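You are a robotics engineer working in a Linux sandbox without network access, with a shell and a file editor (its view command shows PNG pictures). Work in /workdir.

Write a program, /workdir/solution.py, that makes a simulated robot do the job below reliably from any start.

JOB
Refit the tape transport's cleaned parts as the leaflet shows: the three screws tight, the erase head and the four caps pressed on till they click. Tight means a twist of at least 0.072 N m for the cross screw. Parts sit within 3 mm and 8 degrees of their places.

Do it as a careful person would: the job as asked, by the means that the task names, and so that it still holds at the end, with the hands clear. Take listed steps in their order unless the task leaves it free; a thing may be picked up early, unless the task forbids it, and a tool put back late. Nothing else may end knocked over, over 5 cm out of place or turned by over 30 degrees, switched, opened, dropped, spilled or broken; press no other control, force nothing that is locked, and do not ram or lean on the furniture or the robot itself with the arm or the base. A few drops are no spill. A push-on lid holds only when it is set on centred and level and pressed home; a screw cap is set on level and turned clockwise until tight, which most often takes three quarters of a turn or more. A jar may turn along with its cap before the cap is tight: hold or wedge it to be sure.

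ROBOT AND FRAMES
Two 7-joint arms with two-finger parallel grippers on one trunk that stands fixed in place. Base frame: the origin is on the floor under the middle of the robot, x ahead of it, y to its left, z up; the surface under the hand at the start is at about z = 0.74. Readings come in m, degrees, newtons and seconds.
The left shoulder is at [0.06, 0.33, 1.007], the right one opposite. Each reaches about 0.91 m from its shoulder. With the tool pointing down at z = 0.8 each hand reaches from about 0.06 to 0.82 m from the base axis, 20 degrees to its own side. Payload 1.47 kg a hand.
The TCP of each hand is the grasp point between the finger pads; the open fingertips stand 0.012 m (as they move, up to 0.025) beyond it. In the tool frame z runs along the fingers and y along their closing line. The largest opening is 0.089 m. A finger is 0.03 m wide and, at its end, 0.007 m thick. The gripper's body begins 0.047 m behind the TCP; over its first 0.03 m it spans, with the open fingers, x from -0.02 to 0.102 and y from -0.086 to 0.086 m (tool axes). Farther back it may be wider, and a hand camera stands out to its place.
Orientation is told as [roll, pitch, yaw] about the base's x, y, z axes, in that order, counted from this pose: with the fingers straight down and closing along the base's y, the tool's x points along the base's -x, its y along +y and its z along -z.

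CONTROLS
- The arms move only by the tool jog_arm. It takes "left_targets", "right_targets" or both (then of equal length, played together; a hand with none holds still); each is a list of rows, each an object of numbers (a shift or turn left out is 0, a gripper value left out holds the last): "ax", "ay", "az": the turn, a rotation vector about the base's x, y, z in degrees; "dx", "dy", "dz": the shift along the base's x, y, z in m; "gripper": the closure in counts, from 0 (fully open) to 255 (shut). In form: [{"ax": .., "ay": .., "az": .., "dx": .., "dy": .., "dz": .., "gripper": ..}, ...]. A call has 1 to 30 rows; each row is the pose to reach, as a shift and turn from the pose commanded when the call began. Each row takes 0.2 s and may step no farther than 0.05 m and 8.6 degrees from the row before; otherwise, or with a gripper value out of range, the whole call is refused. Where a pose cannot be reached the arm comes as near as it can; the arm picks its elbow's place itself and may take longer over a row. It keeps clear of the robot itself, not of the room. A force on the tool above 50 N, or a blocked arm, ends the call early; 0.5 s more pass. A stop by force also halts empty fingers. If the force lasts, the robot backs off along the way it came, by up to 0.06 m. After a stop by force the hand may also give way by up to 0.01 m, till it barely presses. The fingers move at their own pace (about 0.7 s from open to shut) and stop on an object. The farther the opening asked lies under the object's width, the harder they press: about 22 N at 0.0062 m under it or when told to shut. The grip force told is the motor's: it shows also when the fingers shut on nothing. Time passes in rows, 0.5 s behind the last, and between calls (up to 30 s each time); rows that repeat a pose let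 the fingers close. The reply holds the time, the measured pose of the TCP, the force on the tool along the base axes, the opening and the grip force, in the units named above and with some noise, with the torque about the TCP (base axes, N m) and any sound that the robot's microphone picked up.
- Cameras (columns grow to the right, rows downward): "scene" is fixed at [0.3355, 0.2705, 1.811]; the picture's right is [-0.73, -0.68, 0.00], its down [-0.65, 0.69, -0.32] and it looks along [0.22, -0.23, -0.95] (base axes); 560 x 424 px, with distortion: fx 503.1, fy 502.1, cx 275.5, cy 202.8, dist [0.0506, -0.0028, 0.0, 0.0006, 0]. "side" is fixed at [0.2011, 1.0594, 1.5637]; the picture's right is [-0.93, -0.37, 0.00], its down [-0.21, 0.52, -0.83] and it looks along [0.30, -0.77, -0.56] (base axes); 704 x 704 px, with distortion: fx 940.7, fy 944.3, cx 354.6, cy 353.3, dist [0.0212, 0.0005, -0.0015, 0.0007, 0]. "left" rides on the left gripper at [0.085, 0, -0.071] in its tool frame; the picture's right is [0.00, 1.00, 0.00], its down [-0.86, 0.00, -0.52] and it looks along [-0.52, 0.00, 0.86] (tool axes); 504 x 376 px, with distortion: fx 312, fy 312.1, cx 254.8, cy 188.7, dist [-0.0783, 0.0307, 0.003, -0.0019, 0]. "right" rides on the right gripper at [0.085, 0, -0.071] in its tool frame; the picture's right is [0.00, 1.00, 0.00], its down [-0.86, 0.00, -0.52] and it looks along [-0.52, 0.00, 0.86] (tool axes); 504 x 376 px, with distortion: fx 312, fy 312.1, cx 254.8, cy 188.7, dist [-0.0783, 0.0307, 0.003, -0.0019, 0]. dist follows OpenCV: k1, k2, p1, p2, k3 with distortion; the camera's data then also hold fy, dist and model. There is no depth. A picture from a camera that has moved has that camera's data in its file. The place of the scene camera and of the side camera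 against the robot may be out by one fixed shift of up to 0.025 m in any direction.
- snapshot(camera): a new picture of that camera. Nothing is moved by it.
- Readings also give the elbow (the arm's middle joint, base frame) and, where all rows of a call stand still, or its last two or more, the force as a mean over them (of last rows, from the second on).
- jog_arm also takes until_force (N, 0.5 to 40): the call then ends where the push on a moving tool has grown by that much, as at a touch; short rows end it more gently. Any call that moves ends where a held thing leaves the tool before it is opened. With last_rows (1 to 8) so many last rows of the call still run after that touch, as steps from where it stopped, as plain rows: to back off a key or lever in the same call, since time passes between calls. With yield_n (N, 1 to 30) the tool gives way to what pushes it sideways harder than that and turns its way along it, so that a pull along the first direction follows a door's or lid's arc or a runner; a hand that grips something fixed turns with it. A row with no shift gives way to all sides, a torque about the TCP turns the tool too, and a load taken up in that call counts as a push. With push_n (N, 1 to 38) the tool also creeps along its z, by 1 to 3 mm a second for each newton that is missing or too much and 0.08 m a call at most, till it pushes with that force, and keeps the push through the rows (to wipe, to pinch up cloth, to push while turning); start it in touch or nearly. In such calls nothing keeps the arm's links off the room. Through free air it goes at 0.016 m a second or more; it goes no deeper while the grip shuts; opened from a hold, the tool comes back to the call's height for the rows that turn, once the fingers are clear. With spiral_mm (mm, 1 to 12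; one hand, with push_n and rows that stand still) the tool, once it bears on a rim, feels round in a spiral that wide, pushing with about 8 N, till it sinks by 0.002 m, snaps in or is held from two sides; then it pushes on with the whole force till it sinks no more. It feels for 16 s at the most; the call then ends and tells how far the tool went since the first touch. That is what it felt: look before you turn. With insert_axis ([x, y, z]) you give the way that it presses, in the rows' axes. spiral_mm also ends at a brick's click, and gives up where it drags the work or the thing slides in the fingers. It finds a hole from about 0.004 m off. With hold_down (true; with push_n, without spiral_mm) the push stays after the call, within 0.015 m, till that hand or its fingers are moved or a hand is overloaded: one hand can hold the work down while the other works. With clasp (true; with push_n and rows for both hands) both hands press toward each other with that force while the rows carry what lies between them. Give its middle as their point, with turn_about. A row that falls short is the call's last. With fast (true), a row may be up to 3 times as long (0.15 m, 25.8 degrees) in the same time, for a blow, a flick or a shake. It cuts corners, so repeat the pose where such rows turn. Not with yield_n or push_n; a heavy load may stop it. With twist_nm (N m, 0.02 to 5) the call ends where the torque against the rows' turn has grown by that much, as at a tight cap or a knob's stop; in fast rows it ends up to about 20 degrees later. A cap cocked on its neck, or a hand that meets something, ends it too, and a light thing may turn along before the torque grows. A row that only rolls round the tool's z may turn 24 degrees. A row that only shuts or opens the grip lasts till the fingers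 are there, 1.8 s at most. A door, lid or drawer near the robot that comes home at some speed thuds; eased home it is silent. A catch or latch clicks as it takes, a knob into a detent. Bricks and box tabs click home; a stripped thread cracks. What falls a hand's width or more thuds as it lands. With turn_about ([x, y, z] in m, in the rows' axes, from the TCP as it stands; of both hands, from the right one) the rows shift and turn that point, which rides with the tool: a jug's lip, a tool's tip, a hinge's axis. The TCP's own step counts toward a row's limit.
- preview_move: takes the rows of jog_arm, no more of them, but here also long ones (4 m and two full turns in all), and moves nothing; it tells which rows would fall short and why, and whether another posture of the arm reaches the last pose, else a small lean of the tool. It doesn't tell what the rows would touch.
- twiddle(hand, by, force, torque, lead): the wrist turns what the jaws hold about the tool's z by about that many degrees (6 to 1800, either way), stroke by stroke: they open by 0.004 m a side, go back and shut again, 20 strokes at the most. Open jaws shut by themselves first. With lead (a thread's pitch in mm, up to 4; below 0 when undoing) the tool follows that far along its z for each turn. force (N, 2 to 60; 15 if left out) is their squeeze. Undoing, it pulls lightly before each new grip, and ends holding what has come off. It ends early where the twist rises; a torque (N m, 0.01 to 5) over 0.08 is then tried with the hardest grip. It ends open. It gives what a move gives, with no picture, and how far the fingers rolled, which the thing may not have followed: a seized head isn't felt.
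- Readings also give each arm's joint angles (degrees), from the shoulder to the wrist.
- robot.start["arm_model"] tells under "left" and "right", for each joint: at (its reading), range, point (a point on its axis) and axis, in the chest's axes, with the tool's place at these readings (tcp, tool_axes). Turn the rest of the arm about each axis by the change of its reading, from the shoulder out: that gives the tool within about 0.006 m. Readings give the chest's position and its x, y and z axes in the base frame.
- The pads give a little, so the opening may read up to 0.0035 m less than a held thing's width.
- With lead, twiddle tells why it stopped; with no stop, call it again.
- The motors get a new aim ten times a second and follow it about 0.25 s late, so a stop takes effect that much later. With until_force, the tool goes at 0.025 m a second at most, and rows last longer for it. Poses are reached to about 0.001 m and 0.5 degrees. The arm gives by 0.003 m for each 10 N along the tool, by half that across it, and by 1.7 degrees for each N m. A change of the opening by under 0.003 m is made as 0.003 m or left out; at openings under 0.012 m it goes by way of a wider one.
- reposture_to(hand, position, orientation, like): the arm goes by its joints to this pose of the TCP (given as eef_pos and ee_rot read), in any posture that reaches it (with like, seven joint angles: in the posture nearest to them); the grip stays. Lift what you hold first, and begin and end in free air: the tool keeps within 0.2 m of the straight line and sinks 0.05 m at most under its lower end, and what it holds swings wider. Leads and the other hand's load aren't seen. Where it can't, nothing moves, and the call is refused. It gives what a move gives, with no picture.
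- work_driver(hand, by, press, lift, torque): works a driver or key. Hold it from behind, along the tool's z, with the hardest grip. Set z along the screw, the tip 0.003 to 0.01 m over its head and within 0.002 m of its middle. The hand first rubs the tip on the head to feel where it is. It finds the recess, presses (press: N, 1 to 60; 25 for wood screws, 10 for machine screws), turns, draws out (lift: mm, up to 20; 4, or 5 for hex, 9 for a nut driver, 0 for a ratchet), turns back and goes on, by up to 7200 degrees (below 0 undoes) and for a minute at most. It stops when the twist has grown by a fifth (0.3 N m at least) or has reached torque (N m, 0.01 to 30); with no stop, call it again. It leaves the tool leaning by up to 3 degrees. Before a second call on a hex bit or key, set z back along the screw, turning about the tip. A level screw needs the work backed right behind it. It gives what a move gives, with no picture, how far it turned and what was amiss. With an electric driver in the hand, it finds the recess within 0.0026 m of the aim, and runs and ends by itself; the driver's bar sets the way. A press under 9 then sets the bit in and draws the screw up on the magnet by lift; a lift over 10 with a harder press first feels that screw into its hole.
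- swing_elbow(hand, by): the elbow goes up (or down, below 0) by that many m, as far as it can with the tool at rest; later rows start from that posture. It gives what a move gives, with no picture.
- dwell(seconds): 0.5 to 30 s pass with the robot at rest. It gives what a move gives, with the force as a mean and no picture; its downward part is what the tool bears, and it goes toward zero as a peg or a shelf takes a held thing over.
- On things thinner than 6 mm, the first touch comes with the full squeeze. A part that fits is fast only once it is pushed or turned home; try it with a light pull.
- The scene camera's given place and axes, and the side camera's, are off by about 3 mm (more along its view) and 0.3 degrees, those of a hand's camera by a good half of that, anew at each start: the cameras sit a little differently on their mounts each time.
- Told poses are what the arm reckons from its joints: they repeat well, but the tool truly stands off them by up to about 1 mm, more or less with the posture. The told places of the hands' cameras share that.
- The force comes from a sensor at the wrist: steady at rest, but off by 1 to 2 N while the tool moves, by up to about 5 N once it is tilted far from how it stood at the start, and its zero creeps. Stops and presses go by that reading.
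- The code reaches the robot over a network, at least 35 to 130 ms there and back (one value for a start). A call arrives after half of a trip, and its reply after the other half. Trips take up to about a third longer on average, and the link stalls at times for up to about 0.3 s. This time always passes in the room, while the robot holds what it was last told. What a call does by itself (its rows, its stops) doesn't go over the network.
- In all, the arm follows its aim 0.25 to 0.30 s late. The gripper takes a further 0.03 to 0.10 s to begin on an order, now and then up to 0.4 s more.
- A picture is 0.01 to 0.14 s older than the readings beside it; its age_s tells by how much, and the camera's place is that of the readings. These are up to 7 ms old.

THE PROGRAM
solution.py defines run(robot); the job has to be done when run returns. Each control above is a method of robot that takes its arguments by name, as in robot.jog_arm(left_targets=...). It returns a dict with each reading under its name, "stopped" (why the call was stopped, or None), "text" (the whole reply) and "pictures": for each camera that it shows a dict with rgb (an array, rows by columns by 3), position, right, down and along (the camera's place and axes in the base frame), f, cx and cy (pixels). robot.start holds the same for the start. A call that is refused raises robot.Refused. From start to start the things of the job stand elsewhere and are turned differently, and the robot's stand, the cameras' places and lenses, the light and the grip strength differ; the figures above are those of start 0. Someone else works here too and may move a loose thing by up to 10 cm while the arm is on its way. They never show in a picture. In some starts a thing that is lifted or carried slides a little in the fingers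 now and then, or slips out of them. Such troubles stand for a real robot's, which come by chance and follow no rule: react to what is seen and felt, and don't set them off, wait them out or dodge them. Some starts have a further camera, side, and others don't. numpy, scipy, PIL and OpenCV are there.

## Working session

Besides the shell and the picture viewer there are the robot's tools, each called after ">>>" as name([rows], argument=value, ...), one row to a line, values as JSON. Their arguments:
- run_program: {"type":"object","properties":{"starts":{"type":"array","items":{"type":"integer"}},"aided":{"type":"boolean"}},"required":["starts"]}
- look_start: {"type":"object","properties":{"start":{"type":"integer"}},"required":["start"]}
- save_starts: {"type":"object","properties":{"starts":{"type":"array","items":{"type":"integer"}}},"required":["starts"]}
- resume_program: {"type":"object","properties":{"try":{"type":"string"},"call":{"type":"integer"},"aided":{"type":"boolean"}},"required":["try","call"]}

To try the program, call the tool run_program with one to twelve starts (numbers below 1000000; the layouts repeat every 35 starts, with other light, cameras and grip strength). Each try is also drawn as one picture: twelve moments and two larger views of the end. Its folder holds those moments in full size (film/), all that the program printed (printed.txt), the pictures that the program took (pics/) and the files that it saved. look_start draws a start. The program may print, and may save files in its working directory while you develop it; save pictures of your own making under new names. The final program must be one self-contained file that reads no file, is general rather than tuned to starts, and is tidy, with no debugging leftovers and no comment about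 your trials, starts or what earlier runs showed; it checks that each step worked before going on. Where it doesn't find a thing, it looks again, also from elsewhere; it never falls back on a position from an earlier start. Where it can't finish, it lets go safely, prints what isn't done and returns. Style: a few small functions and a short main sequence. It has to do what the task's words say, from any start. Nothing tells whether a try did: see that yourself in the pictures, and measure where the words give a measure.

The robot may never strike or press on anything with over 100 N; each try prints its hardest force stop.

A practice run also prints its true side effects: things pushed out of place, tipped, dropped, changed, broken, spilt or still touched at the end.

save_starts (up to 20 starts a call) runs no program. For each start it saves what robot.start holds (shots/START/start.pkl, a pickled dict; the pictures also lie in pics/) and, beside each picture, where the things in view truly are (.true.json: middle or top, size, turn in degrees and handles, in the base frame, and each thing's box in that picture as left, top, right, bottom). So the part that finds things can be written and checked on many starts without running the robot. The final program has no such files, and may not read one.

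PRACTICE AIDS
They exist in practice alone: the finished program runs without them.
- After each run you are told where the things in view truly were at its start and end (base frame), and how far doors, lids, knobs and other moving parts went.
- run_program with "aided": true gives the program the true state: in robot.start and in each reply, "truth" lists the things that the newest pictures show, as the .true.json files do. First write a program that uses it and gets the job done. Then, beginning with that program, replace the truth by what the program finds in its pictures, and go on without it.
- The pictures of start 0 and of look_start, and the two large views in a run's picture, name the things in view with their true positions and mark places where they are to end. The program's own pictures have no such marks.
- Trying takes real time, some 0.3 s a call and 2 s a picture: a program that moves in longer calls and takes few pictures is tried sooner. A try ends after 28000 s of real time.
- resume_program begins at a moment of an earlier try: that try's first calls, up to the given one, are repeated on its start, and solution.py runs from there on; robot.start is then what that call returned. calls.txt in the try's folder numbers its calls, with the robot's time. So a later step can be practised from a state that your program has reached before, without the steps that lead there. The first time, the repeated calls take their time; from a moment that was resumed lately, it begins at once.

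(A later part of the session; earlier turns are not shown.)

>>> run_program(starts=[0,10,14,21,22,24,25,17,20,28,2,26])

```text
start 0: the simulator could not run this start; take another

start 10: the program ran to its end; ended at 815 s after 424 calls; force stops 0; side effects: mech driver is still touched; picture: runs/029_start10/film.png
truly, at the start (base frame, m): tape transport chassis middle [0.663, -0.16, 0.781], turned -90.0 degrees; thrust washer middle [0.613, 0.03, 0.756], turned -90.0 degrees; supply reel table middle [0.715, 0.009, 0.759], turned -76.0 degrees; thrust washer middle [0.613, 0.09, 0.756], turned -90.0 degrees; take-up reel table middle [0.598, 0.33, 0.751], turned 144.0 degrees; idler wheel middle [0.646, 0.147, 0.754], turned -177.0 degrees; pinch roller middle [0.561, 0.031, 0.758], turned 79.0 degrees; guide roller middle [0.468, -0.09, 0.747], turned 94.0 degrees; guide roller middle [0.41, 0.01, 0.751], turned -73.0 degrees; guide roller middle [0.425, -0.156, 0.751], turned -22.0 degrees; head drum middle [0.722, 0.217, 0.754], turned -26.0 degrees; audio head middle [0.594, -0.394, 0.764], turned -54.0 degrees; retaining cap middle [0.782, -0.366, 0.745], turned 5.0 degrees; retaining cap middle [0.582, -0.551, 0.753], turned 12.0 degrees; retaining cap middle [0.758, -0.487, 0.753], turned -17.0 degrees; retaining cap middle [0.752, -0.574, 0.753], turned 49.0 degrees
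truly, at the end (base frame, m): tape transport chassis middle [0.663, -0.16, 0.781], turned -90.0 degrees; thrust washer middle [0.613, 0.03, 0.756], turned -90.0 degrees; supply reel table middle [0.715, 0.009, 0.759], turned -76.0 degrees; thrust washer middle [0.613, 0.09, 0.756], turned -90.0 degrees; take-up reel table middle [0.598, 0.33, 0.751], turned 144.0 degrees; idler wheel middle [0.646, 0.147, 0.754], turned -177.0 degrees; pinch roller middle [0.561, 0.031, 0.758], turned 79.0 degrees; guide roller middle [0.468, -0.09, 0.747], turned 94.0 degrees; guide roller middle [0.41, 0.01, 0.751], turned -73.0 degrees; guide roller middle [0.425, -0.156, 0.751], turned -22.0 degrees; head drum middle [0.706, -0.139, 0.802], turned -91.0 degrees; audio head middle [0.721, -0.208, 0.802], turned -90.0 degrees; retaining cap middle [0.782, -0.366, 0.745], turned 5.0 degrees; retaining cap middle [0.582, -0.551, 0.753], turned 12.0 degrees; retaining cap middle [0.758, -0.487, 0.753], turned -17.0 degrees; retaining cap middle [0.752, -0.574, 0.753], turned 49.0 degrees
time up

start 14: the program ran to its end; ended at 878 s after 458 calls; force stops 0; side effects: none; picture: runs/029_start14/film.png
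truly, at the start (base frame, m): tape transport chassis middle [0.62, -0.015, 0.781], turned -67.0 degrees; thrust washer middle [0.613, 0.18, 0.756], turned -90.0 degrees; supply reel table middle [0.703, 0.18, 0.759], turned -90.0 degrees; thrust washer middle [0.613, 0.24, 0.756], turned -90.0 degrees; take-up reel table middle [0.622, 0.475, 0.751], turned 79.0 degrees; idler wheel middle [0.679, 0.273, 0.754], turned -6.0 degrees; pinch roller middle [0.567, 0.196, 0.758], turned -152.0 degrees; guide roller middle [0.483, 0.432, 0.751], turned -79.0 degrees; guide roller middle [0.534, 0.332, 0.759], turned -5.0 degrees; guide roller middle [0.338, 0.213, 0.751], turned -38.0 degrees; head drum middle [0.73, 0.403, 0.754], turned -120.0 degrees; audio head middle [0.769, -0.34, 0.763], turned -154.0 degrees; retaining cap middle [0.633, -0.259, 0.753], turned -119.0 degrees; retaining cap middle [0.624, -0.332, 0.753], turned -64.0 degrees; retaining cap middle [0.779, -0.059, 0.745], turned 136.0 degrees; retaining cap middle [0.761, -0.419, 0.753], turned 9.0 degrees
truly, at the end (base frame, m): tape transport chassis middle [0.604, -0.016, 0.781], turned -63.0 degrees; thrust washer middle [0.613, 0.18, 0.756], turned -90.0 degrees; supply reel table middle [0.703, 0.18, 0.759], turned -90.0 degrees; thrust washer middle [0.613, 0.24, 0.756], turned -90.0 degrees; take-up reel table middle [0.622, 0.475, 0.751], turned 79.0 degrees; idler wheel middle [0.679, 0.273, 0.754], turned -6.0 degrees; pinch roller middle [0.567, 0.196, 0.758], turned -152.0 degrees; guide roller middle [0.483, 0.432, 0.751], turned -79.0 degrees; guide roller middle [0.534, 0.332, 0.759], turned -5.0 degrees; guide roller middle [0.338, 0.213, 0.751], turned -38.0 degrees; head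 drum middle [0.633, 0.02, 0.802], turned 117.0 degrees; audio head middle [0.678, -0.033, 0.802], turned -63.0 degrees; retaining cap middle [0.633, -0.259, 0.753], turned -119.0 degrees; retaining cap middle [0.624, -0.332, 0.753], turned -64.0 degrees; retaining cap middle [0.779, -0.059, 0.745], turned 136.0 degrees; retaining cap middle [0.761, -0.419, 0.753], turned 9.0 degrees
time up

start 21: the simulator could not run this start; take another

start 22: the simulator could not run this start; take another

start 24: the program ran to its end; ended at 968 s after 519 calls; force stops 0; side effects: none; picture: runs/029_start24/film.png
truly, at the start (base frame, m): tape transport chassis middle [0.663, 0.04, 0.781], turned -90.0 degrees; thrust washer middle [0.613, 0.23, 0.756], turned -90.0 degrees; supply reel table middle [0.589, 0.525, 0.751], turned -172.0 degrees; thrust washer middle [0.613, 0.29, 0.756], turned -90.0 degrees; take-up reel table middle [0.681, 0.332, 0.759], turned 176.0 degrees; idler wheel middle [0.665, 0.234, 0.754], turned 138.0 degrees; pinch roller middle [0.74, 0.324, 0.758], turned -132.0 degrees; guide roller middle [0.513, 0.249, 0.759], turned 30.0 degrees; guide roller middle [0.368, 0.141, 0.751], turned -175.0 degrees; guide roller middle [0.511, 0.03, 0.759], turned 129.0 degrees; head drum middle [0.722, 0.501, 0.746], turned -135.0 degrees; audio head middle [0.659, -0.349, 0.764], turned -25.0 degrees; retaining cap middle [0.757, -0.365, 0.753], turned 178.0 degrees; retaining cap middle [0.636, -0.271, 0.753], turned -22.0 degrees; retaining cap middle [0.554, -0.062, 0.753], turned 161.0 degrees; retaining cap middle [0.676, -0.409, 0.745], turned -93.0 degrees
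truly, at the end (base frame, m): tape transport chassis middle [0.598, 0.074, 0.781], turned -75.0 degrees; thrust washer middle [0.612, 0.231, 0.756], turned -90.0 degrees; supply reel table middle [0.589, 0.525, 0.751], turned -172.0 degrees; thrust washer middle [0.611, 0.291, 0.756], turned -90.0 degrees; take-up reel table middle [0.679, 0.333, 0.759], turned 176.0 degrees; idler wheel middle [0.441, 0.0, 0.746], turned 58.0 degrees; pinch roller middle [0.738, 0.325, 0.758], turned -132.0 degrees; guide roller middle [0.511, 0.25, 0.759], turned 30.0 degrees; guide roller middle [0.368, 0.141, 0.751], turned -175.0 degrees; guide roller middle [0.599, -0.149, 0.759], turned 121.0 degrees; head drum middle [0.633, 0.104, 0.802], turned -75.0 degrees; audio head middle [0.666, 0.043, 0.802], turned -74.0 degrees; retaining cap middle [0.756, -0.364, 0.753], turned 178.0 degrees; retaining cap middle [0.635, -0.27, 0.753], turned -22.0 degrees; retaining cap middle [0.599, -0.199, 0.753], turned 168.0 degrees; retaining cap middle [0.676, -0.409, 0.745], turned -93.0 degrees
time up

start 25: the program ran to its end; ended at 819 s after 442 calls; force stops 0; side effects: mech driver is still touched; picture: runs/029_start25/film.png
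truly, at the start (base frame, m): tape transport chassis middle [0.604, -0.012, 0.781], turned 31.0 degrees; thrust washer middle [0.663, 0.18, 0.756], turned -90.0 degrees; supply reel table middle [0.742, 0.194, 0.759], turned -141.0 degrees; thrust washer middle [0.663, 0.24, 0.756], turned -90.0 degrees; take-up reel table middle [0.77, 0.28, 0.759], turned 24.0 degrees; idler wheel middle [0.697, 0.464, 0.746], turned 126.0 degrees; pinch roller middle [0.654, 0.328, 0.758], turned -70.0 degrees; guide roller middle [0.4, 0.104, 0.751], turned 61.0 degrees; guide roller middle [0.576, 0.433, 0.747], turned 10.0 degrees; guide roller middle [0.508, 0.201, 0.751], turned 71.0 degrees; head drum middle [0.735, 0.375, 0.754], turned 114.0 degrees; audio head middle [0.785, -0.176, 0.764], turned 99.0 degrees; retaining cap middle [0.702, -0.264, 0.753], turned -75.0 degrees; retaining cap middle [0.829, -0.066, 0.745], turned 79.0 degrees; retaining cap middle [0.825, -0.445, 0.745], turned -152.0 degrees; retaining cap middle [0.788, -0.311, 0.753], turned -156.0 degrees
truly, at the end (base frame, m): tape transport chassis middle [0.604, -0.012, 0.781], turned 30.0 degrees; thrust washer middle [0.663, 0.18, 0.756], turned -90.0 degrees; supply reel table middle [0.742, 0.194, 0.759], turned -141.0 degrees; thrust washer middle [0.663, 0.24, 0.756], turned -90.0 degrees; take-up reel table middle [0.77, 0.28, 0.759], turned 24.0 degrees; idler wheel middle [0.697, 0.464, 0.746], turned 126.0 degrees; pinch roller middle [0.654, 0.328, 0.758], turned -70.0 degrees; guide roller middle [0.4, 0.104, 0.751], turned 61.0 degrees; guide roller middle [0.576, 0.433, 0.747], turned 10.0 degrees; guide roller middle [0.506, 0.203, 0.751], turned 72.0 degrees; head drum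 middle [0.565, 0.014, 0.802], turned 30.0 degrees; audio head middle [0.616, 0.063, 0.802], turned 31.0 degrees; retaining cap middle [0.702, -0.264, 0.753], turned -75.0 degrees; retaining cap middle [0.829, -0.066, 0.745], turned 79.0 degrees; retaining cap middle [0.825, -0.445, 0.745], turned -152.0 degrees; retaining cap middle [0.788, -0.311, 0.753], turned -156.0 degrees
time up

start 17: the simulator could not run this start; take another

start 20: the simulator could not run this start; take another

start 28: the program ran to its end; ended at 676 s after 348 calls; force stops 0; side effects: mech erase is still touched; picture: runs/029_start28/film.png
truly, at the start (base frame, m): tape transport chassis middle [0.583, 0.059, 0.781], turned -179.0 degrees; thrust washer middle [0.613, 0.23, 0.756], turned -90.0 degrees; supply reel table middle [0.638, 0.521, 0.751], turned -27.0 degrees; thrust washer middle [0.613, 0.29, 0.756], turned -90.0 degrees; take-up reel table middle [0.558, 0.356, 0.759], turned 7.0 degrees; idler wheel middle [0.742, 0.116, 0.754], turned 18.0 degrees; pinch roller middle [0.686, 0.247, 0.758], turned 3.0 degrees; guide roller middle [0.507, 0.387, 0.759], turned 94.0 degrees; guide roller middle [0.441, 0.252, 0.751], turned -49.0 degrees; guide roller middle [0.506, 0.451, 0.759], turned 61.0 degrees; head drum middle [0.667, 0.349, 0.754], turned 179.0 degrees; audio head middle [0.782, -0.28, 0.76], turned -149.0 degrees; retaining cap middle [0.608, -0.335, 0.753], turned -23.0 degrees; retaining cap middle [0.75, -0.375, 0.753], turned -149.0 degrees; retaining cap middle [0.71, -0.125, 0.753], turned 90.0 degrees; retaining cap middle [0.576, -0.052, 0.753], turned 101.0 degrees
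truly, at the end (base frame, m): tape transport chassis middle [0.583, 0.059, 0.781], turned -179.0 degrees; thrust washer middle [0.613, 0.23, 0.756], turned -90.0 degrees; supply reel table middle [0.638, 0.521, 0.751], turned -27.0 degrees; thrust washer middle [0.613, 0.29, 0.756], turned -90.0 degrees; take-up reel table middle [0.558, 0.356, 0.759], turned 7.0 degrees; idler wheel middle [0.742, 0.116, 0.754], turned 18.0 degrees; pinch roller middle [0.686, 0.247, 0.758], turned 3.0 degrees; guide roller middle [0.507, 0.387, 0.759], turned 94.0 degrees; guide roller middle [0.441, 0.252, 0.751], turned -49.0 degrees; guide roller middle [0.506, 0.451, 0.759], turned 61.0 degrees; head drum middle [0.605, 0.017, 0.802], turned -179.0 degrees; audio head middle [0.783, -0.28, 0.76], turned -149.0 degrees; retaining cap middle [0.668, -0.344, 0.753], turned -7.0 degrees; retaining cap middle [0.75, -0.375, 0.753], turned -149.0 degrees; retaining cap middle [0.71, -0.125, 0.753], turned 90.0 degrees; retaining cap middle [0.576, -0.052, 0.753], turned 101.0 degrees
time up

start 2: the simulator could not run this start; take another

start 26: the simulator could not run this start; take another
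```

```bash
cd /workdir; ls -d runs/029*; for d in runs/029*; do echo $d $(ls $d | wc -l); tail -1 $d/log.txt | cut -c1-200; done; cat tools/lg.sh; for s in 10 14 24 25 28; do echo "== $s"; grep -E "^ *[0-9.]+ #[0-9]+ +(refit|tighten|hand_over|stow_driver|gauge|drag|STEP|!!|survey|fetch|swing)" runs/029_start$s/log.txt | cut -c1-170; done
```

```text
runs/029_start0
runs/029_start10
runs/029_start14
runs/029_start17
runs/029_start2
runs/029_start20
runs/029_start21
runs/029_start22
runs/029_start24
runs/029_start25
runs/029_start26
runs/029_start28
runs/029_start0 20
   14.4 #8    survey .
runs/029_start10 86
  815.2 #424  end; real 3009 cpu 154
runs/029_start14 104
  878.2 #458  end; real 3001 cpu 243
runs/029_start17 20
   14.6 #8    survey .
runs/029_start2 20
   14.0 #8    survey .
runs/029_start20 20
   14.4 #8    survey .
runs/029_start21 20
   14.8 #8    survey .
runs/029_start22 20
   14.4 #8    survey .
runs/029_start24 128
  968.0 #519  end; real 3000 cpu 285
runs/029_start25 73
  819.2 #442  end; real 3008 cpu 126
runs/029_start26 20
   14.7 #8    survey .
runs/029_start28 65
  675.9 #348  end; real 3019 cpu 123
# sh tools/lg.sh run start from to [width]   (call numbers) compact log
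awk -v a=$3 -v b=$4 '{n=substr($2,2)+0} $2 ~ /^#/ && n>=a && n<=b' runs/$1_start$2/log.txt | grep -vE 'w88.8/|locate|^ *[0-9.]+ #[0-9]+ +(pick|-> None)' | sed -E "s/^ *[0-9.]+ #//; s/ +/ /g; s/jog_ //; s/'until_force': /uf/; s/stopped in row [0-9]+ \((left|right) hand\): //; s/, /,/g; s/ T\[[^]]*\]//; s/-0\.0([],])/0\1/g; s/\.0([],])/\1/g" | awk '$0!=p; {p=$0}' | cut -c1-${5:-190}
== 10
   14.5 #8    survey .
   58.5 #46   refit . head drum
  145.4 #75   refit . audio head
  200.9 #104  refit . audio head's screw
  297.4 #155  refit . left drum screw
  383.2 #199     swing {'hand': 'right', 'by': 0.2} [6.4, 38.2, 16.9, 85.6, -14.5, 51.0, -54.9] [6.4, 38.3, 16.9, 85.5, -14.5, 51.0, -55.0] tool moved [0.3, -0.2, -0.1, 0
  386.1 #201     swing {'hand': 'right', 'by': 0.2} [-5.1, 31.2, 23.5, 102.7, 4.4, 34.1, -49.6] [-5.1, 31.3, 23.5, 102.6, 4.4, 34.2, -49.7] tool moved [0.3, -0.5, -0.4, -
  390.4 #205     swing {'hand': 'right', 'by': 0.2} [-6.1, 42.2, 21.4, 83.9, 2.3, 43.3, -53.4] [4.1, 40.4, 7.7, 83.7, 15.2, 44.2, -60.7] tool moved [0.2, -0.2, 0.4, 0.0, 
  391.8 #207  refit . right drum screw
  418.0 #220    !! Trouble the fingers did not find the screw 
  436.5 #233    !! OutOfReach no hand can get at the screw 
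  447.1 #234   survey .
  570.5 #297    swing {'hand': 'right', 'by': 0.2} [2.9, 23.2, 22.2, 119.7, 17.3, 42.3, -110.0] [2.9, 23.2, 22.1, 119.7, 17.2, 42.4, -109.9] tool moved [-0.3, 0.1, -0.2, 
  575.0 #301    swing {'hand': 'right', 'by': 0.2} [6.8, 33.6, 20.5, 98.8, 11.3, 52.0, -103.2] [6.8, 33.6, 20.5, 98.9, 11.3, 51.9, -103.2] tool moved [-0.1, 0.1, -0.1, 0.
  621.3 #327  tighten_screws . R
  621.3 #327   fetch_driver . [170.0, 0.0, 15.0, 0.0, -90.0, 0.0]
  626.9 #329      swing {'hand': 'right', 'by': 0.2} [41.2, 19.4, -45.5, 123.1, -9.7, 38.7, 84.7] [28.1, 16.3, -31.8, 122.8, -17.8, 39.9, 90.4] tool moved [-0.1, -0.1, 0.
  644.8 #340    hand_over . . 1
  676.4 #355    hand_over . . 1
  704.3 #368   tighten R audio head's screw
  704.3 #368    gauge R
  815.2 #424     !! TimeUp  Traceback (most recent call last):
== 14
   14.2 #8    survey .
   55.9 #46   drag . [-20.0, -5.0, 0.0]
  122.4 #66    survey .
  184.8 #105  refit . head drum
  270.1 #135  refit . audio head
  375.1 #181     swing {'hand': 'right', 'by': 0.2} [8.0, 31.3, 19.1, 102.5, 3.2, 31.3, -39.6] [8.1, 31.4, 19.0, 102.4, 3.2, 31.4, -39.5] tool moved [0.4, -0.3, -0.3, -0.
  379.1 #185     swing {'hand': 'right', 'by': 0.2} [4.7, 40.6, 18.0, 86.7, 2.5, 39.3, -44.8] [4.7, 40.4, 17.9, 87.0, 2.5, 39.0, -44.7] tool moved [-0.5, -0.1, -0.4, -0.0
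  380.5 #187  refit . audio head's screw
  385.3 #189     swing {'hand': 'right', 'by': 0.2} [-28.0, 39.8, 20.3, 95.1, 9.2, 41.1, -79.3] [-27.9, 39.8, 20.3, 95.1, 9.1, 41.1, -79.3] tool moved [0.1, 0.3, 0.1, 0.0
  390.0 #193     swing {'hand': 'right', 'by': 0.2} [-24.7, 55.2, 17.7, 67.1, 5.7, 53.9, -78.3] [-24.8, 55.1, 17.7, 67.2, 5.8, 53.8, -78.3] tool moved [0.0, -0.2, 0.7, -0
  415.1 #205    swing {'hand': 'right', 'by': 0.2} [-7.5, 31.4, 22.5, 105.8, -16.5, 45.6, -96.3] [-7.5, 31.5, 22.5, 105.8, -16.5, 45.6, -96.2] tool moved [0.2, 0.0, 0.0, 
  425.9 #211    swing {'hand': 'right', 'by': 0.2} [-15.7, 48.3, 28.8, 81.0, -3.1, 62.9, -112.2] [-9.7, 46.1, 20.2, 81.2, 4.2, 62.8, -116.4] tool moved [-0.1, 0.0, 0.5, -
  430.8 #215    swing {'hand': 'right', 'by': 0.2} [-17.6, 30.5, 22.3, 102.6, 7.8, 58.2, -121.8] [-17.5, 30.5, 22.3, 102.5, 7.8, 58.2, -121.8] tool moved [0.0, 0.1, 0.0, 
  437.6 #219    swing {'hand': 'right', 'by': 0.2} [-24.8, 59.6, 27.7, 69.3, 25.9, 88.9, -127.2] [-18.7, 57.5, 17.5, 68.8, 33.6, 91.5, -131.1] tool moved [0.2, -0.1, 0.1,
  503.3 #258  refit . left drum screw
  532.3 #272    !! Trouble the right arm stopped: stopped in row 7 (right hand): the held thing left the tool; the commanded pose is now the measured one 
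  534.6 #273   survey .
  633.3 #323    swing {'hand': 'right', 'by': 0.2} [-8.1, 37.8, 20.9, 93.2, -16.0, 51.8, -62.5] [3.9, 36.0, 6.0, 93.6, -4.3, 50.5, -69.6] tool moved [-0.4, -0.1, -0.1, 0.
  654.8 #335    swing {'hand': 'right', 'by': 0.2} [-9.7, 46.5, 20.3, 80.6, 4.4, 63.3, -116.5] [-9.7, 46.4, 20.3, 80.7, 4.4, 63.2, -116.5] tool moved [0.1, 0.2, 0.4, 0.0,
  659.3 #339    swing {'hand': 'right', 'by': 0.2} [-17.6, 30.8, 22.3, 102.3, 8.0, 58.4, -122.0] [-17.6, 30.9, 22.3, 102.2, 7.9, 58.6, -122.0] tool moved [0.1, 0.1, 0.1, 
  666.0 #343    swing {'hand': 'right', 'by': 0.2} [-24.3, 62.8, 29.4, 64.4, 23.1, 92.3, -126.6] [-18.1, 60.4, 18.1, 64.0, 31.9, 94.8, -130.9] tool moved [-0.1, 0.4, 0.1,
  678.5 #350    swing {'hand': 'right', 'by': 0.2} [-1.9, 37.5, 16.1, 83.8, 20.1, 70.3, -114.9] [-1.9, 37.6, 16.1, 83.8, 20.1, 70.3, -114.9] tool moved [0.2, 0.0, 0.2, 0.
  699.3 #363     swing {'hand': 'right', 'by': 0.2} [14.1, 33.5, 15.4, 94.5, 14.4, 47.7, -82.5] [13.9, 33.6, 15.5, 94.4, 14.6, 47.8, -82.7] tool moved [1.4, -2.2, -0.6, 0
  703.5 #368  refit . right drum screw
  740.8 #393    survey .
  825.7 #434     swing {'hand': 'left', 'by': 0.2} [15.9, 61.0, 45.5, 63.3, -32.6, 52.6, -25.6] [29.6, 53.3, 19.1, 64.7, -3.5, 48.2, -38.6] tool moved [0.1, 0.1, 0.2, 0.0
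  830.7 #439    !! OutOfReach no hand can get at the screw 
  850.5 #446    !! OutOfReach no hand can get at the screw 
  862.7 #447   survey .
  878.2 #458    !! TimeUp  Traceback (most recent call last):
== 24
   14.1 #8    survey .
   56.5 #46   drag . [-65.0, 35.0, 0.0]
  131.7 #78    swing {'hand': 'right', 'by': 0.2} [19.0, 51.3, 20.0, 67.6, -24.6, 49.2, 21.3] [25.8, 49.7, 8.7, 68.2, -13.2, 47.3, 15.5] tool moved [0.3, -0.3, 0.2, 0.0, 
  135.7 #80    swing {'hand': 'right', 'by': 0.2} [22.6, 59.9, 16.4, 50.7, -12.2, 56.5, -10.0] [22.7, 60.0, 16.4, 50.7, -12.2, 56.5, -10.0] tool moved [0.0, 0.1, -0.5, 0.
  154.5 #88    survey .
  309.6 #156     swing {'hand': 'right', 'by': 0.2} [-5.7, 8.2, 15.1, 114.3, -3.1, 61.7, 0.9] [-5.8, 8.1, 15.1, 114.4, -3.0, 61.7, 0.8] tool moved [0.0, 0.4, 0.2, 0.1, -0
  312.4 #158     swing {'hand': 'right', 'by': 0.2} [10.9, 29.9, 20.6, 103.5, -10.5, 56.3, 15.9] [10.8, 29.7, 20.7, 103.8, -10.4, 56.1, 15.8] tool moved [-0.6, -0.1, 0.0,
  325.7 #165     swing {'hand': 'right', 'by': 0.2} [4.7, 33.6, 16.5, 94.9, -9.4, 60.7, 9.1] [4.6, 33.6, 16.5, 94.9, -9.4, 60.7, 9.1] tool moved [0.2, -0.2, -0.1, -0.0, 0
  336.3 #171   swing {'hand': 'right', 'by': 0.2} [8.1, 33.9, 19.9, 93.1, -9.8, 51.3, 4.2] [7.9, 33.7, 19.9, 93.4, -9.7, 51.0, 4.2] tool moved [0.2, -1.2, 0.7, 0.2, -0.1,
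  340.3 #173   swing {'hand': 'right', 'by': 0.2} [15.3, 40.6, 20.7, 88.5, -16.6, 34.1, 0.9] [25.7, 38.7, 7.7, 89.1, -2.4, 32.8, -7.7] tool moved [-0.1, -0.7, -0.5, 0.1, 
  363.7 #187   survey .
  419.8 #226  refit . head drum
  498.8 #255  refit . audio head
  558.5 #292  refit . audio head's screw
  596.5 #314     swing {'hand': 'right', 'by': 0.2} [-9.6, 39.1, 21.9, 93.8, 4.3, 37.4, -57.2] [5.1, 37.1, 4.1, 93.1, 21.4, 39.5, -67.7] tool moved [-0.1, 0.0, 0.7, -0.0,
  606.7 #321    swing {'hand': 'right', 'by': 0.2} [-24.6, 48.8, 35.4, 95.6, 55.4, 23.8, -111.5] [-8.6, 43.8, 14.1, 93.8, 73.4, 34.6, -118.6] tool moved [-0.4, 0.1, 0.6, 
  643.9 #342  refit . left drum screw
  668.4 #358    survey .
  805.5 #429    survey .
  945.2 #505    survey .
  968.0 #519     !! TimeUp  Traceback (most recent call last):
== 25
   14.1 #8    survey .
   56.3 #46   refit . head drum
  142.0 #74   refit . audio head
  201.5 #104  refit . audio head's screw
  224.1 #113    swing {'hand': 'right', 'by': 0.2} [-16.8, 57.9, 18.2, 65.5, -4.6, 40.3, -27.4] [-11.1, 56.8, 8.9, 65.4, 6.8, 40.4, -33.1] tool moved [0.4, 0.0, 0.5, 0.0,
  227.3 #115    swing {'hand': 'right', 'by': 0.2} [-17.5, 68.4, 23.3, 47.8, 6.9, 52.1, -67.5] [-17.5, 68.4, 23.3, 47.8, 6.9, 52.1, -67.5] tool moved [0.0, 0.0, 0.2, -0.0
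  241.1 #122    swing {'hand': 'right', 'by': 0.2} [-30.6, 35.5, 33.6, 107.2, 15.9, 27.6, -73.9] [-23.0, 33.4, 25.2, 106.3, 25.4, 29.4, -80.1] tool moved [0.6, 0.5, 0.5, 
  244.3 #124    swing {'hand': 'right', 'by': 0.2} [-33.4, 6.5, 47.9, 143.7, 58.4, 19.4, -100.1] [-33.4, 6.5, 47.9, 143.6, 58.3, 19.4, -100.1] tool moved [0.3, 0.1, 0.0, 
  255.1 #130    swing {'hand': 'right', 'by': 0.2} [-15.3, 8.3, 32.4, 144.6, 24.9, 17.3, -58.2] [-15.5, 8.4, 32.6, 144.5, 25.1, 17.3, -58.5] tool moved [0.1, 0.4, -0.1, 0
  257.9 #132    swing {'hand': 'right', 'by': 0.2} [-1.6, 9.3, 22.5, 137.8, -6.4, 33.7, -14.1] [-1.7, 9.3, 22.5, 137.8, -6.4, 33.6, -14.2] tool moved [0.1, 0.0, 0.0, 0.1,
  262.4 #136    swing {'hand': 'right', 'by': 0.2} [-6.8, 14.2, 18.4, 130.9, -7.4, 35.9, -23.1] [-6.8, 14.1, 18.4, 130.9, -7.5, 35.8, -23.0] tool moved [-0.3, 0.4, 0.1, -
  283.2 #146    !! Trouble the fingers met something beside the screw 
  321.1 #165    swing {'hand': 'right', 'by': 0.2} [0.0, 20.6, 15.1, 111.5, -6.7, 48.6, -5.6] [0.0, 20.7, 15.2, 111.3, -6.6, 48.6, -5.6] tool moved [0.3, 0.9, -0.1, 0.1, 
  325.9 #167    swing {'hand': 'right', 'by': 0.2} [29.0, 42.0, 26.5, 80.8, -19.4, 61.7, -1.4] [35.4, 40.2, 17.2, 81.1, -12.3, 60.5, -5.3] tool moved [0.5, -0.5, 0.1, 0.0
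  336.6 #173    swing {'hand': 'right', 'by': 0.2} [22.0, 41.4, 27.9, 92.9, -11.0, 47.6, -39.6] [28.9, 39.4, 19.3, 93.1, -2.9, 47.0, -44.4] tool moved [-0.4, 0.1, -0.2, 0
  339.7 #175    swing {'hand': 'right', 'by': 0.2} [13.4, 38.9, 32.5, 101.3, 0.0, 41.1, -81.0] [19.9, 36.7, 24.8, 101.2, 8.1, 41.6, -86.3] tool moved [-0.4, -0.1, 0.5, 0.
  345.2 #179    swing {'hand': 'right', 'by': 0.2} [25.4, 51.0, 20.7, 75.2, 5.0, 53.0, -84.8] [25.3, 50.9, 20.7, 75.4, 5.0, 52.9, -84.8] tool moved [0.1, -0.2, 0.3, 0.1, 
  352.1 #183    swing {'hand': 'right', 'by': 0.2} [17.0, 29.6, 16.0, 95.6, 9.8, 56.0, -68.1] [17.0, 29.6, 16.0, 95.6, 9.8, 56.0, -68.1] tool moved [0.0, 0.0, 0.0, 0.0, 0
  398.6 #210  refit . left drum screw
  439.3 #230    swing {'hand': 'right', 'by': 0.2} [24.8, 21.4, 22.2, 106.8, -9.3, 53.3, -8.7] [24.8, 21.4, 22.1, 106.8, -9.3, 53.3, -8.7] tool moved [0.1, -0.1, 0.1, 0.0
  451.8 #236    swing {'hand': 'right', 'by': 0.2} [11.2, 27.0, 31.8, 110.8, -5.8, 47.9, -52.8] [25.6, 24.2, 16.0, 110.8, 4.1, 47.8, -59.5] tool moved [0.2, 0.1, 0.3, -0.
  455.2 #238    swing {'hand': 'right', 'by': 0.2} [9.7, 25.7, 27.2, 111.9, 10.1, 51.0, -111.8] [9.8, 25.7, 27.2, 111.9, 10.1, 51.0, -111.8] tool moved [0.1, 0.2, 0.0, -0
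  460.9 #242    swing {'hand': 'right', 'by': 0.2} [17.6, 39.0, 23.8, 90.5, 5.5, 58.0, -106.2] [26.7, 37.1, 12.0, 90.5, 14.2, 58.9, -111.6] tool moved [-0.2, -0.8, 0.6, 0
  479.8 #251    swing {'hand': 'left', 'by': 0.2} [-43.5, 30.4, 48.5, 114.0, 21.0, 68.9, -92.2] [-20.9, 23.4, 22.7, 112.7, 33.0, 74.4, -101.0] tool moved [0.5, -0.2, 0.2,
  486.2 #254    !! Trouble the fingers met something beside the screw 
  538.5 #286  refit . right drum screw
  585.9 #310    swing {'hand': 'right', 'by': 0.2} [26.5, 31.4, 16.9, 99.9, 1.3, 51.2, -56.8] [26.5, 31.4, 16.8, 100.0, 1.4, 51.2, -56.7] tool moved [-0.1, -0.2, -0.3, -0
  590.3 #312    swing {'hand': 'right', 'by': 0.2} [13.5, 40.1, 28.8, 90.9, 2.2, 57.4, -104.3] [21.2, 38.1, 18.9, 90.7, 9.9, 58.0, -109.0] tool moved [0.1, -0.1, -0.2, -0
  595.1 #316    swing {'hand': 'right', 'by': 0.2} [16.9, 24.4, 19.3, 111.8, 14.9, 51.5, -115.1] [16.9, 24.4, 19.3, 111.7, 14.8, 51.7, -115.1] tool moved [-0.1, 0.2, 0.4,
  656.0 #352  tighten_screws . L
  656.0 #352   fetch_driver . [125.0, 0.0, 15.0, 0.0, -90.0, 0.0]
  661.2 #355      swing {'hand': 'left', 'by': 0.2} [34.8, 7.5, -51.6, 100.7, 5.9, 74.6, -18.4] [34.8, 7.5, -51.5, 100.8, 5.7, 74.5, -18.2] tool moved [0.0, -0.1, -0.4, 0
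  683.1 #369    hand_over . . 1
  705.9 #381   tighten L audio head's screw
  705.9 #381    gauge L
  819.2 #442     !! TimeUp  Traceback (most recent call last):
== 28
   14.2 #8    survey .
   55.5 #46   refit . head drum
  143.5 #74   refit . left drum screw
  205.0 #103    swing {'hand': 'right', 'by': 0.2} [-7.5, 31.8, 16.0, 103.3, 13.3, 55.5, -27.3] [-7.5, 31.8, 15.9, 103.4, 13.3, 55.4, -27.2] tool moved [-0.2, -0.5, -0.3,
  208.8 #105    swing {'hand': 'right', 'by': 0.2} [-23.0, 49.2, 28.9, 84.5, 16.7, 74.8, -80.0] [-18.5, 48.1, 22.6, 83.6, 21.1, 76.4, -82.8] tool moved [0.6, -1.0, -0.6, 
  213.2 #107    swing {'hand': 'right', 'by': 0.2} [-25.4, 72.7, 35.5, 56.0, 19.9, 98.2, -125.8] [-22.4, 71.2, 29.0, 55.5, 25.3, 99.5, -128.3] tool moved [0.1, 0.1, -1.1,
  227.2 #114    swing {'hand': 'right', 'by': 0.2} [-17.4, 55.8, 25.2, 65.7, 28.1, 93.6, -95.4] [-6.8, 53.9, 6.5, 64.0, 40.7, 99.0, -100.6] tool moved [0.1, 0.8, 0.7, -0.
  262.0 #136  tighten_screws . L
  262.0 #136   fetch_driver . [125.0, 0.0, 15.0, 0.0, -90.0, 0.0]
  267.8 #138      swing {'hand': 'right', 'by': 0.2} [70.5, 27.5, -50.9, 121.9, 1.4, 37.4, 82.3] [48.2, 20.2, -27.6, 121.4, -17.6, 39.0, 95.8] tool moved [0.2, -0.5, 0.1,
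  286.4 #149    hand_over . . 1
  310.0 #161   tighten L left drum screw
  310.0 #161    gauge L
  544.2 #282    hand_over . . -1
  572.0 #295   stow_driver .
  584.2 #303  refit . erase head
  626.6 #319    swing {'hand': 'right', 'by': 0.2} [-0.9, 29.0, 15.1, 107.9, -10.4, 44.4, -70.7] [-0.9, 29.0, 15.1, 107.9, -10.4, 44.4, -70.7] tool moved [0.0, -0.2, 0.1,
  636.1 #325    swing {'hand': 'right', 'by': 0.2} [-22.3, 26.4, 28.3, 116.6, 11.3, 42.5, -105.5] [-22.4, 26.4, 28.3, 116.5, 11.4, 42.8, -105.6] tool moved [0.1, -0.5, 0.
  640.2 #329    swing {'hand': 'right', 'by': 0.2} [-16.0, 39.5, 24.9, 95.2, 5.6, 50.5, -100.2] [-6.0, 37.4, 12.6, 95.0, 15.8, 51.5, -106.6] tool moved [0.5, -0.4, 0.2, 0
  648.7 #333    swing {'hand': 'right', 'by': 0.2} [-31.9, 42.0, 28.3, 104.3, 48.0, 60.4, -132.8] [-23.9, 39.9, 18.5, 103.6, 54.0, 64.5, -135.9] tool moved [0.0, 0.1, -0.
  675.9 #348     !! TimeUp  Traceback (most recent call last):
```

```bash
cd /workdir; dmesg 2>/dev/null | tail -5; cat /sys/fs/cgroup/memory.events /sys/fs/cgroup/memory.peak /sys/fs/cgroup/memory.max 2>/dev/null; free -m; nproc; ls runs/029_start0 runs/029_start28 | head -40; cat runs/029_start0/printed.txt; cat tools/rt.py; ps aux --sort=-rss | head -5
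```

```text
               total        used        free      shared  buff/cache   available
Mem:            3984         341        3355          13         516        3643
Swap:              0           0           0
2
runs/029_start0:
fits.pkl
log.txt
moves.txt
pics
printed.txt
snap_000_l.pkl
snap_001_r.pkl
snap_002_l.pkl
snap_003_l.pkl
snap_004_l.pkl
snap_005_l.pkl
snap_006_l.pkl
snap_007_l.pkl
snap_008_r.pkl
snap_009_r.pkl
snap_010_r.pkl
snap_011_r.pkl
snap_012_r.pkl
snap_013_r.pkl
solution.py

runs/029_start28:
calls.txt
film
film.png
fits.pkl
log.txt
moves.txt
pics
printed.txt
snap_000_l.pkl
snap_001_r.pkl
snap_002_l.pkl
snap_003_l.pkl
snap_004_l.pkl
snap_005_l.pkl
snap_006_l.pkl
snap_007_l.pkl
snap_008_r.pkl
import sys,re,numpy as np
run=sys.argv[1]
for s in sys.argv[2].split(','):
    L=[l.split() for l in open(f'/workdir/runs/{run}_start{s}/moves.txt')]
    t=np.array([float(l[0]) for l in L]); n=np.array([int(l[1]) for l in L]); rt=np.array([float(l[-1]) for l in L]); rows=np.array([int(l[4]) for l in L]); w=np.array([float(l[-2]) for l in L])
    dt,dn,dr=np.diff(t),np.diff(n)-1,np.diff(rt); held=(w[1:]<.06)
    idle=np.maximum(dt-rows[1:]*.25-1.5,0)
    A=np.c_[(dt-idle)*~held,(dt-idle)*held,idle,dn]; c=np.linalg.lstsq(A,dr,rcond=None)[0]
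    print(s,'real/sim open %.2f, narrow %.2f, idle %.2f, per picture %.2f'%tuple(c),'totals',A.sum(0).round(),'real',(A.sum(0)*c).round())
    if len(sys.argv)>3:
        for a in range(0,len(L)-40,40): print('  ',n[a],round((rt[a+40]-rt[a])/(t[a+40]-t[a]),1),end='')
        print()
USER       PID %CPU %MEM    VSZ   RSS TTY      STAT START   TIME COMMAND
root         1  0.3  0.3  67816 14528 ?        S<Ll 07:41   2:40 /process_api --firecracker-init --addr 0.0.0.0:2024 --max-ws-buffer-size 32768 --block-local-connections --log-vsock-port 5002 --control-vsock-port 5001 --listen-vsock-port 2024 --tcp-readiness-only --auth-required
agent    25660  0.0  0.1   7112  4216 ?        R    21:11   0:00 ps aux --sort=-rss
agent      445  0.0  0.0   6072  3564 ?        Ss   07:41   0:00 bash /dev/fd/3
```

```bash
cd /workdir; sh tools/lg.sh 029 28 136 303 200 | grep -vE "^[0-9]+ (sight_driver|aim_driver|fit CHASSIS|\. R swin)" 
```

```text
136 fit screw v[24,25] moved [0,0.3,0.3,0.2,0.7,0.1] agree 0.48 n138
136 -> [621.6,17.8,795.1,0,-0.7,-178.8] 
136 height 0.2857899304017364 aside 0.258355024143457
136 choose_worker .
136 -> (L,[0,0,0]) 
136 tighten_screws . L
136 fetch_driver . [125,0,15,0,-90,0]
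136 inspect . screwdriver [532.8,-237.3,761]
138 swing {'hand': 'right','by': 0.2} [70.5,27.5,-50.9,121.9,1.4,37.4,82.3] [48.2,20.2,-27.6,121.4,-17.6,39,95.8] tool moved [0.2,-0.5,0.1,-0.1,-0.1,0]
141 . R 2 {} [483.5,-233.4,806.8] F[0.6,0.1,0.2] w89.0/0.0 
143 -> <screwdriver [548.5,-339,755.2,0,86.9,91.5] [0.44,1.75,1]> 
146 . R 10 {uf5} [545,-215.1,781.1] F[0.5,0,0.6] w46.1/0.0 
147 . R 6 {uf3} [545.2,-215,776.5] F[0.7,-0.2,0.4] w46.1/0.0 
148 . R 2 {} [545.1,-215,776.6] F[0.4,0,0.6] w31.4/28.4 
149 pass_driver . (.) 1
149 hand_over . . 1
152 fit BLADE v[28] moved [0,1.3,0,0.1,0,0.6] agree 0.52 n40
155 . L 16 {uf5} [479.8,23.1,982.9] F[0.1,0.4,-0.2] w49.9/0.0 
156 . L 2 {} [480,23.3,983.6] F[-0.4,0.6,1.3] w33.3/28.2 
157 . R 2 {} [480,-29.2,969.4] F[0.3,0,0.7] w49.6/0.1 
161 tighten L left drum screw
161 gauge L
166 fit BLADE v[29,30] moved [12.5,-1,0.3,0.3,4,0] agree 0.57 n100
166 -> [561.9,30.4,809.2] 
168 . L 18 {uf3} [562.1,30.5,959.9] F[0.1,0.4,0.1] w33.3/27.7 FORCE
173 fit BLADE v[31,32] moved [11.6,0,0.4,0,3.7,0] agree 0.64 n96
173 -> [622,18.1,814.5] 
173 stroke L [622,18.1,814.5]
175 . L 13 {uf4} [621.4,17.6,993.3] F[-0.6,-0.5,-0.5] w33.3/28.4 FORCE
175 touch [-0.5869 -1.1038 -1.86 ]
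176 . L 23 {'push_n': 10,'twist_nm': 0.12} [621.8,17.4,991.6] F[-1.1,-0.5,8.2] w33.3/27.9 
176 end [-0.366 -1.6837 -3.5581] rolled 189.88240182770227
179 -> False 
185 fit BLADE v[33,34] moved [10.5,0.2,0.5,0,3.3,0] agree 0.66 n96
185 -> [622.3,18,814.4] 
185 stroke L [622.3,18,814.4]
189 . L 13 {uf4} [621.3,17.6,992.5] F[-0.2,0.3,0.2] w33.3/28.1 FORCE
189 touch [-0.9998 -1.2417 -2.5798]
190 . L 23 {'push_n': 10,'twist_nm': 0.12} [621.7,17.7,991.2] F[-0.7,0.2,9.7] w33.3/27.1 
190 end [-0.8678 -1.0326 -3.8802] rolled 190.09536683419864
193 -> False 
199 fit BLADE v[35,36] moved [10.3,0.2,0.6,-0.1,3.3,0] agree 0.67 n96
199 -> [622.2,17.9,814.4] 
199 stroke L [622.2,17.9,814.4]
201 . L 13 {uf4} [621.9,16.9,992.2] F[-0.5,0,0.1] w33.3/27.3 FORCE
201 touch [-0.7204 -1.1151 -2.8958]
202 . L 23 {'push_n': 10,'twist_nm': 0.12} [621.9,17.6,990.8] F[-1.9,1,9.3] w33.3/27.8 
202 end [-0.5154 -1.6815 -4.2907] rolled 189.9923590788383
205 -> False 
211 fit BLADE v[37,38] moved [9.9,0.5,0.7,-0.1,3.1,0] agree 0.67 n92
211 -> [622.2,18.1,814.5] 
211 stroke L [622.2,18.1,814.5]
213 . L 13 {uf4} [622.6,17.7,993.8] F[0.1,0.5,0.1] w33.3/28.3 FORCE
213 touch [ 0.1562 0.2516 -1.4113]
214 . L 23 {'push_n': 10,'twist_nm': 0.12} [622.2,17.8,993.3] F[-2,0.8,9.1] w33.3/27.7 
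214 end [-1.3815 -1.3929 -1.9037] rolled 190.31878166342972
217 -> False 
223 fit BLADE v[39,40] moved [11.4,0.1,0.9,0,3.6,0] agree 0.66 n96
223 -> [622.2,17.9,814.6] 
223 stroke L [622.2,17.9,814.6]
227 . L 13 {uf4} [621.5,17.7,991.2] F[-1.1,-0.5,0.2] w33.3/28.0 FORCE
227 touch [-0.8339 -1.352 -4.0911]
228 . L 23 {'push_n': 10,'twist_nm': 0.12} [621.9,18.2,989.7] F[-2.6,0.9,8.8] w33.3/28.0 
228 end [-0.2858 -0.3214 -5.5937] rolled 190.1104726811459
231 -> False 
237 fit BLADE v[41,42] moved [10.6,0,0.9,0,3.4,0] agree 0.69 n92
237 -> [622,18,814.6] 
237 stroke L [622,18,814.6]
241 . L 13 {uf4} [621.4,17.7,991] F[-0.6,-0.1,0] w33.3/28.0 FORCE
241 touch [-0.4294 -1.5816 -4.2279]
242 . L 23 {'push_n': 10,'twist_nm': 0.12} [622.4,18.6,989.5] F[-0.8,-0.3,8.7] w33.3/28.1 
242 end [-0.9611 -0.8337 -5.7213] rolled 190.32242723563581
245 -> False 
251 fit BLADE v[43,44] moved [10.5,-0.4,1.1,0.1,3.3,0] agree 0.66 n92
251 -> [622.1,18.3,814.8] 
251 stroke L [622.1,18.3,814.8]
255 . L 13 {uf4} [622.2,18.2,992.4] F[-0.4,0.4,0.4] w33.3/28.2 FORCE
255 touch [-0.642 -0.9174 -2.962 ]
256 . L 23 {'push_n': 10,'twist_nm': 0.12} [622.3,18.5,991.1] F[-2.5,0.5,9.4] w33.3/27.7 
256 end [ 0.494 -0.6527 -4.2633] rolled 190.1709781491
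259 -> False 
265 fit BLADE v[45,46] moved [11.7,0.3,1.3,-0.1,3.7,0] agree 0.65 n96
265 -> [622,18.4,814.7] 
265 stroke L [622,18.4,814.7]
268 . L 13 {uf4} [622.1,17.9,993.9] F[0,0.6,0.4] w33.3/27.8 FORCE
268 touch [ 1.3101 0.0091 -1.4148]
269 . L 23 {'push_n': 10,'twist_nm': 0.12} [621.2,17.3,993.4] F[-1.7,1.1,9] w33.3/28.0 
269 end [-1.5769 -1.679 -1.9169] rolled 190.27766671158565
272 -> False 
278 fit BLADE v[47,48] moved [11.6,0,1.3,0,3.7,0] agree 0.67 n92
278 -> [622.3,18.3,814.7] 
278 stroke L [622.3,18.3,814.7]
280 . L 13 {uf4} [621.9,17.7,991.9] F[-0.9,-0.3,-0.2] w33.3/28.1 FORCE
280 touch [-0.4268 -1.2803 -3.3304]
281 . L 23 {'push_n': 10,'twist_nm': 0.12} [624.2,19.1,990.2] F[-0.6,0.4,0.9] w33.3/27.4 the torque grew by the amount asked; the commanded pose is now the measured one
281 end [ 1.5881 -1.3891 -5.0186] rolled 83.01457305704176
282 -> True 
282 pass_driver . (.) 0
282 hand_over . . -1
286 fit BLADE v[49] moved [9.5,-0.4,1.2,0.1,3,0] agree 0.49 n45
290 . R 15 {uf5} [478.5,-29.9,969.4] F[0,0.5,0.6] w49.9/0.0 
291 . R 2 {} [479.4,-30.6,969.8] F[2.4,0,0.5] w30.7/28.1 
292 . L 2 {} [479.9,25.4,984.8] F[-0.2,0.4,0.1] w50.6/0.0 
295 stow_driver .
298 fit BLADE v[50] moved [0,3.5,0,-0.2,0,1.5] agree 0.30 n40
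298 lay_down R [532.5,-340.7,754.5,0,86.9,90.2]
301 . R 10 {uf4} [532.4,-217.4,778.3] F[-0.1,0.1,0.7] w30.7/28.4 FORCE
302 . R 2 {} [531.5,-216.7,778.4] F[-0.2,0,0.7] w35.5/0.2 
303 refit . erase head
303 inspect . erase head [566.1,-374.9,754.7]
```

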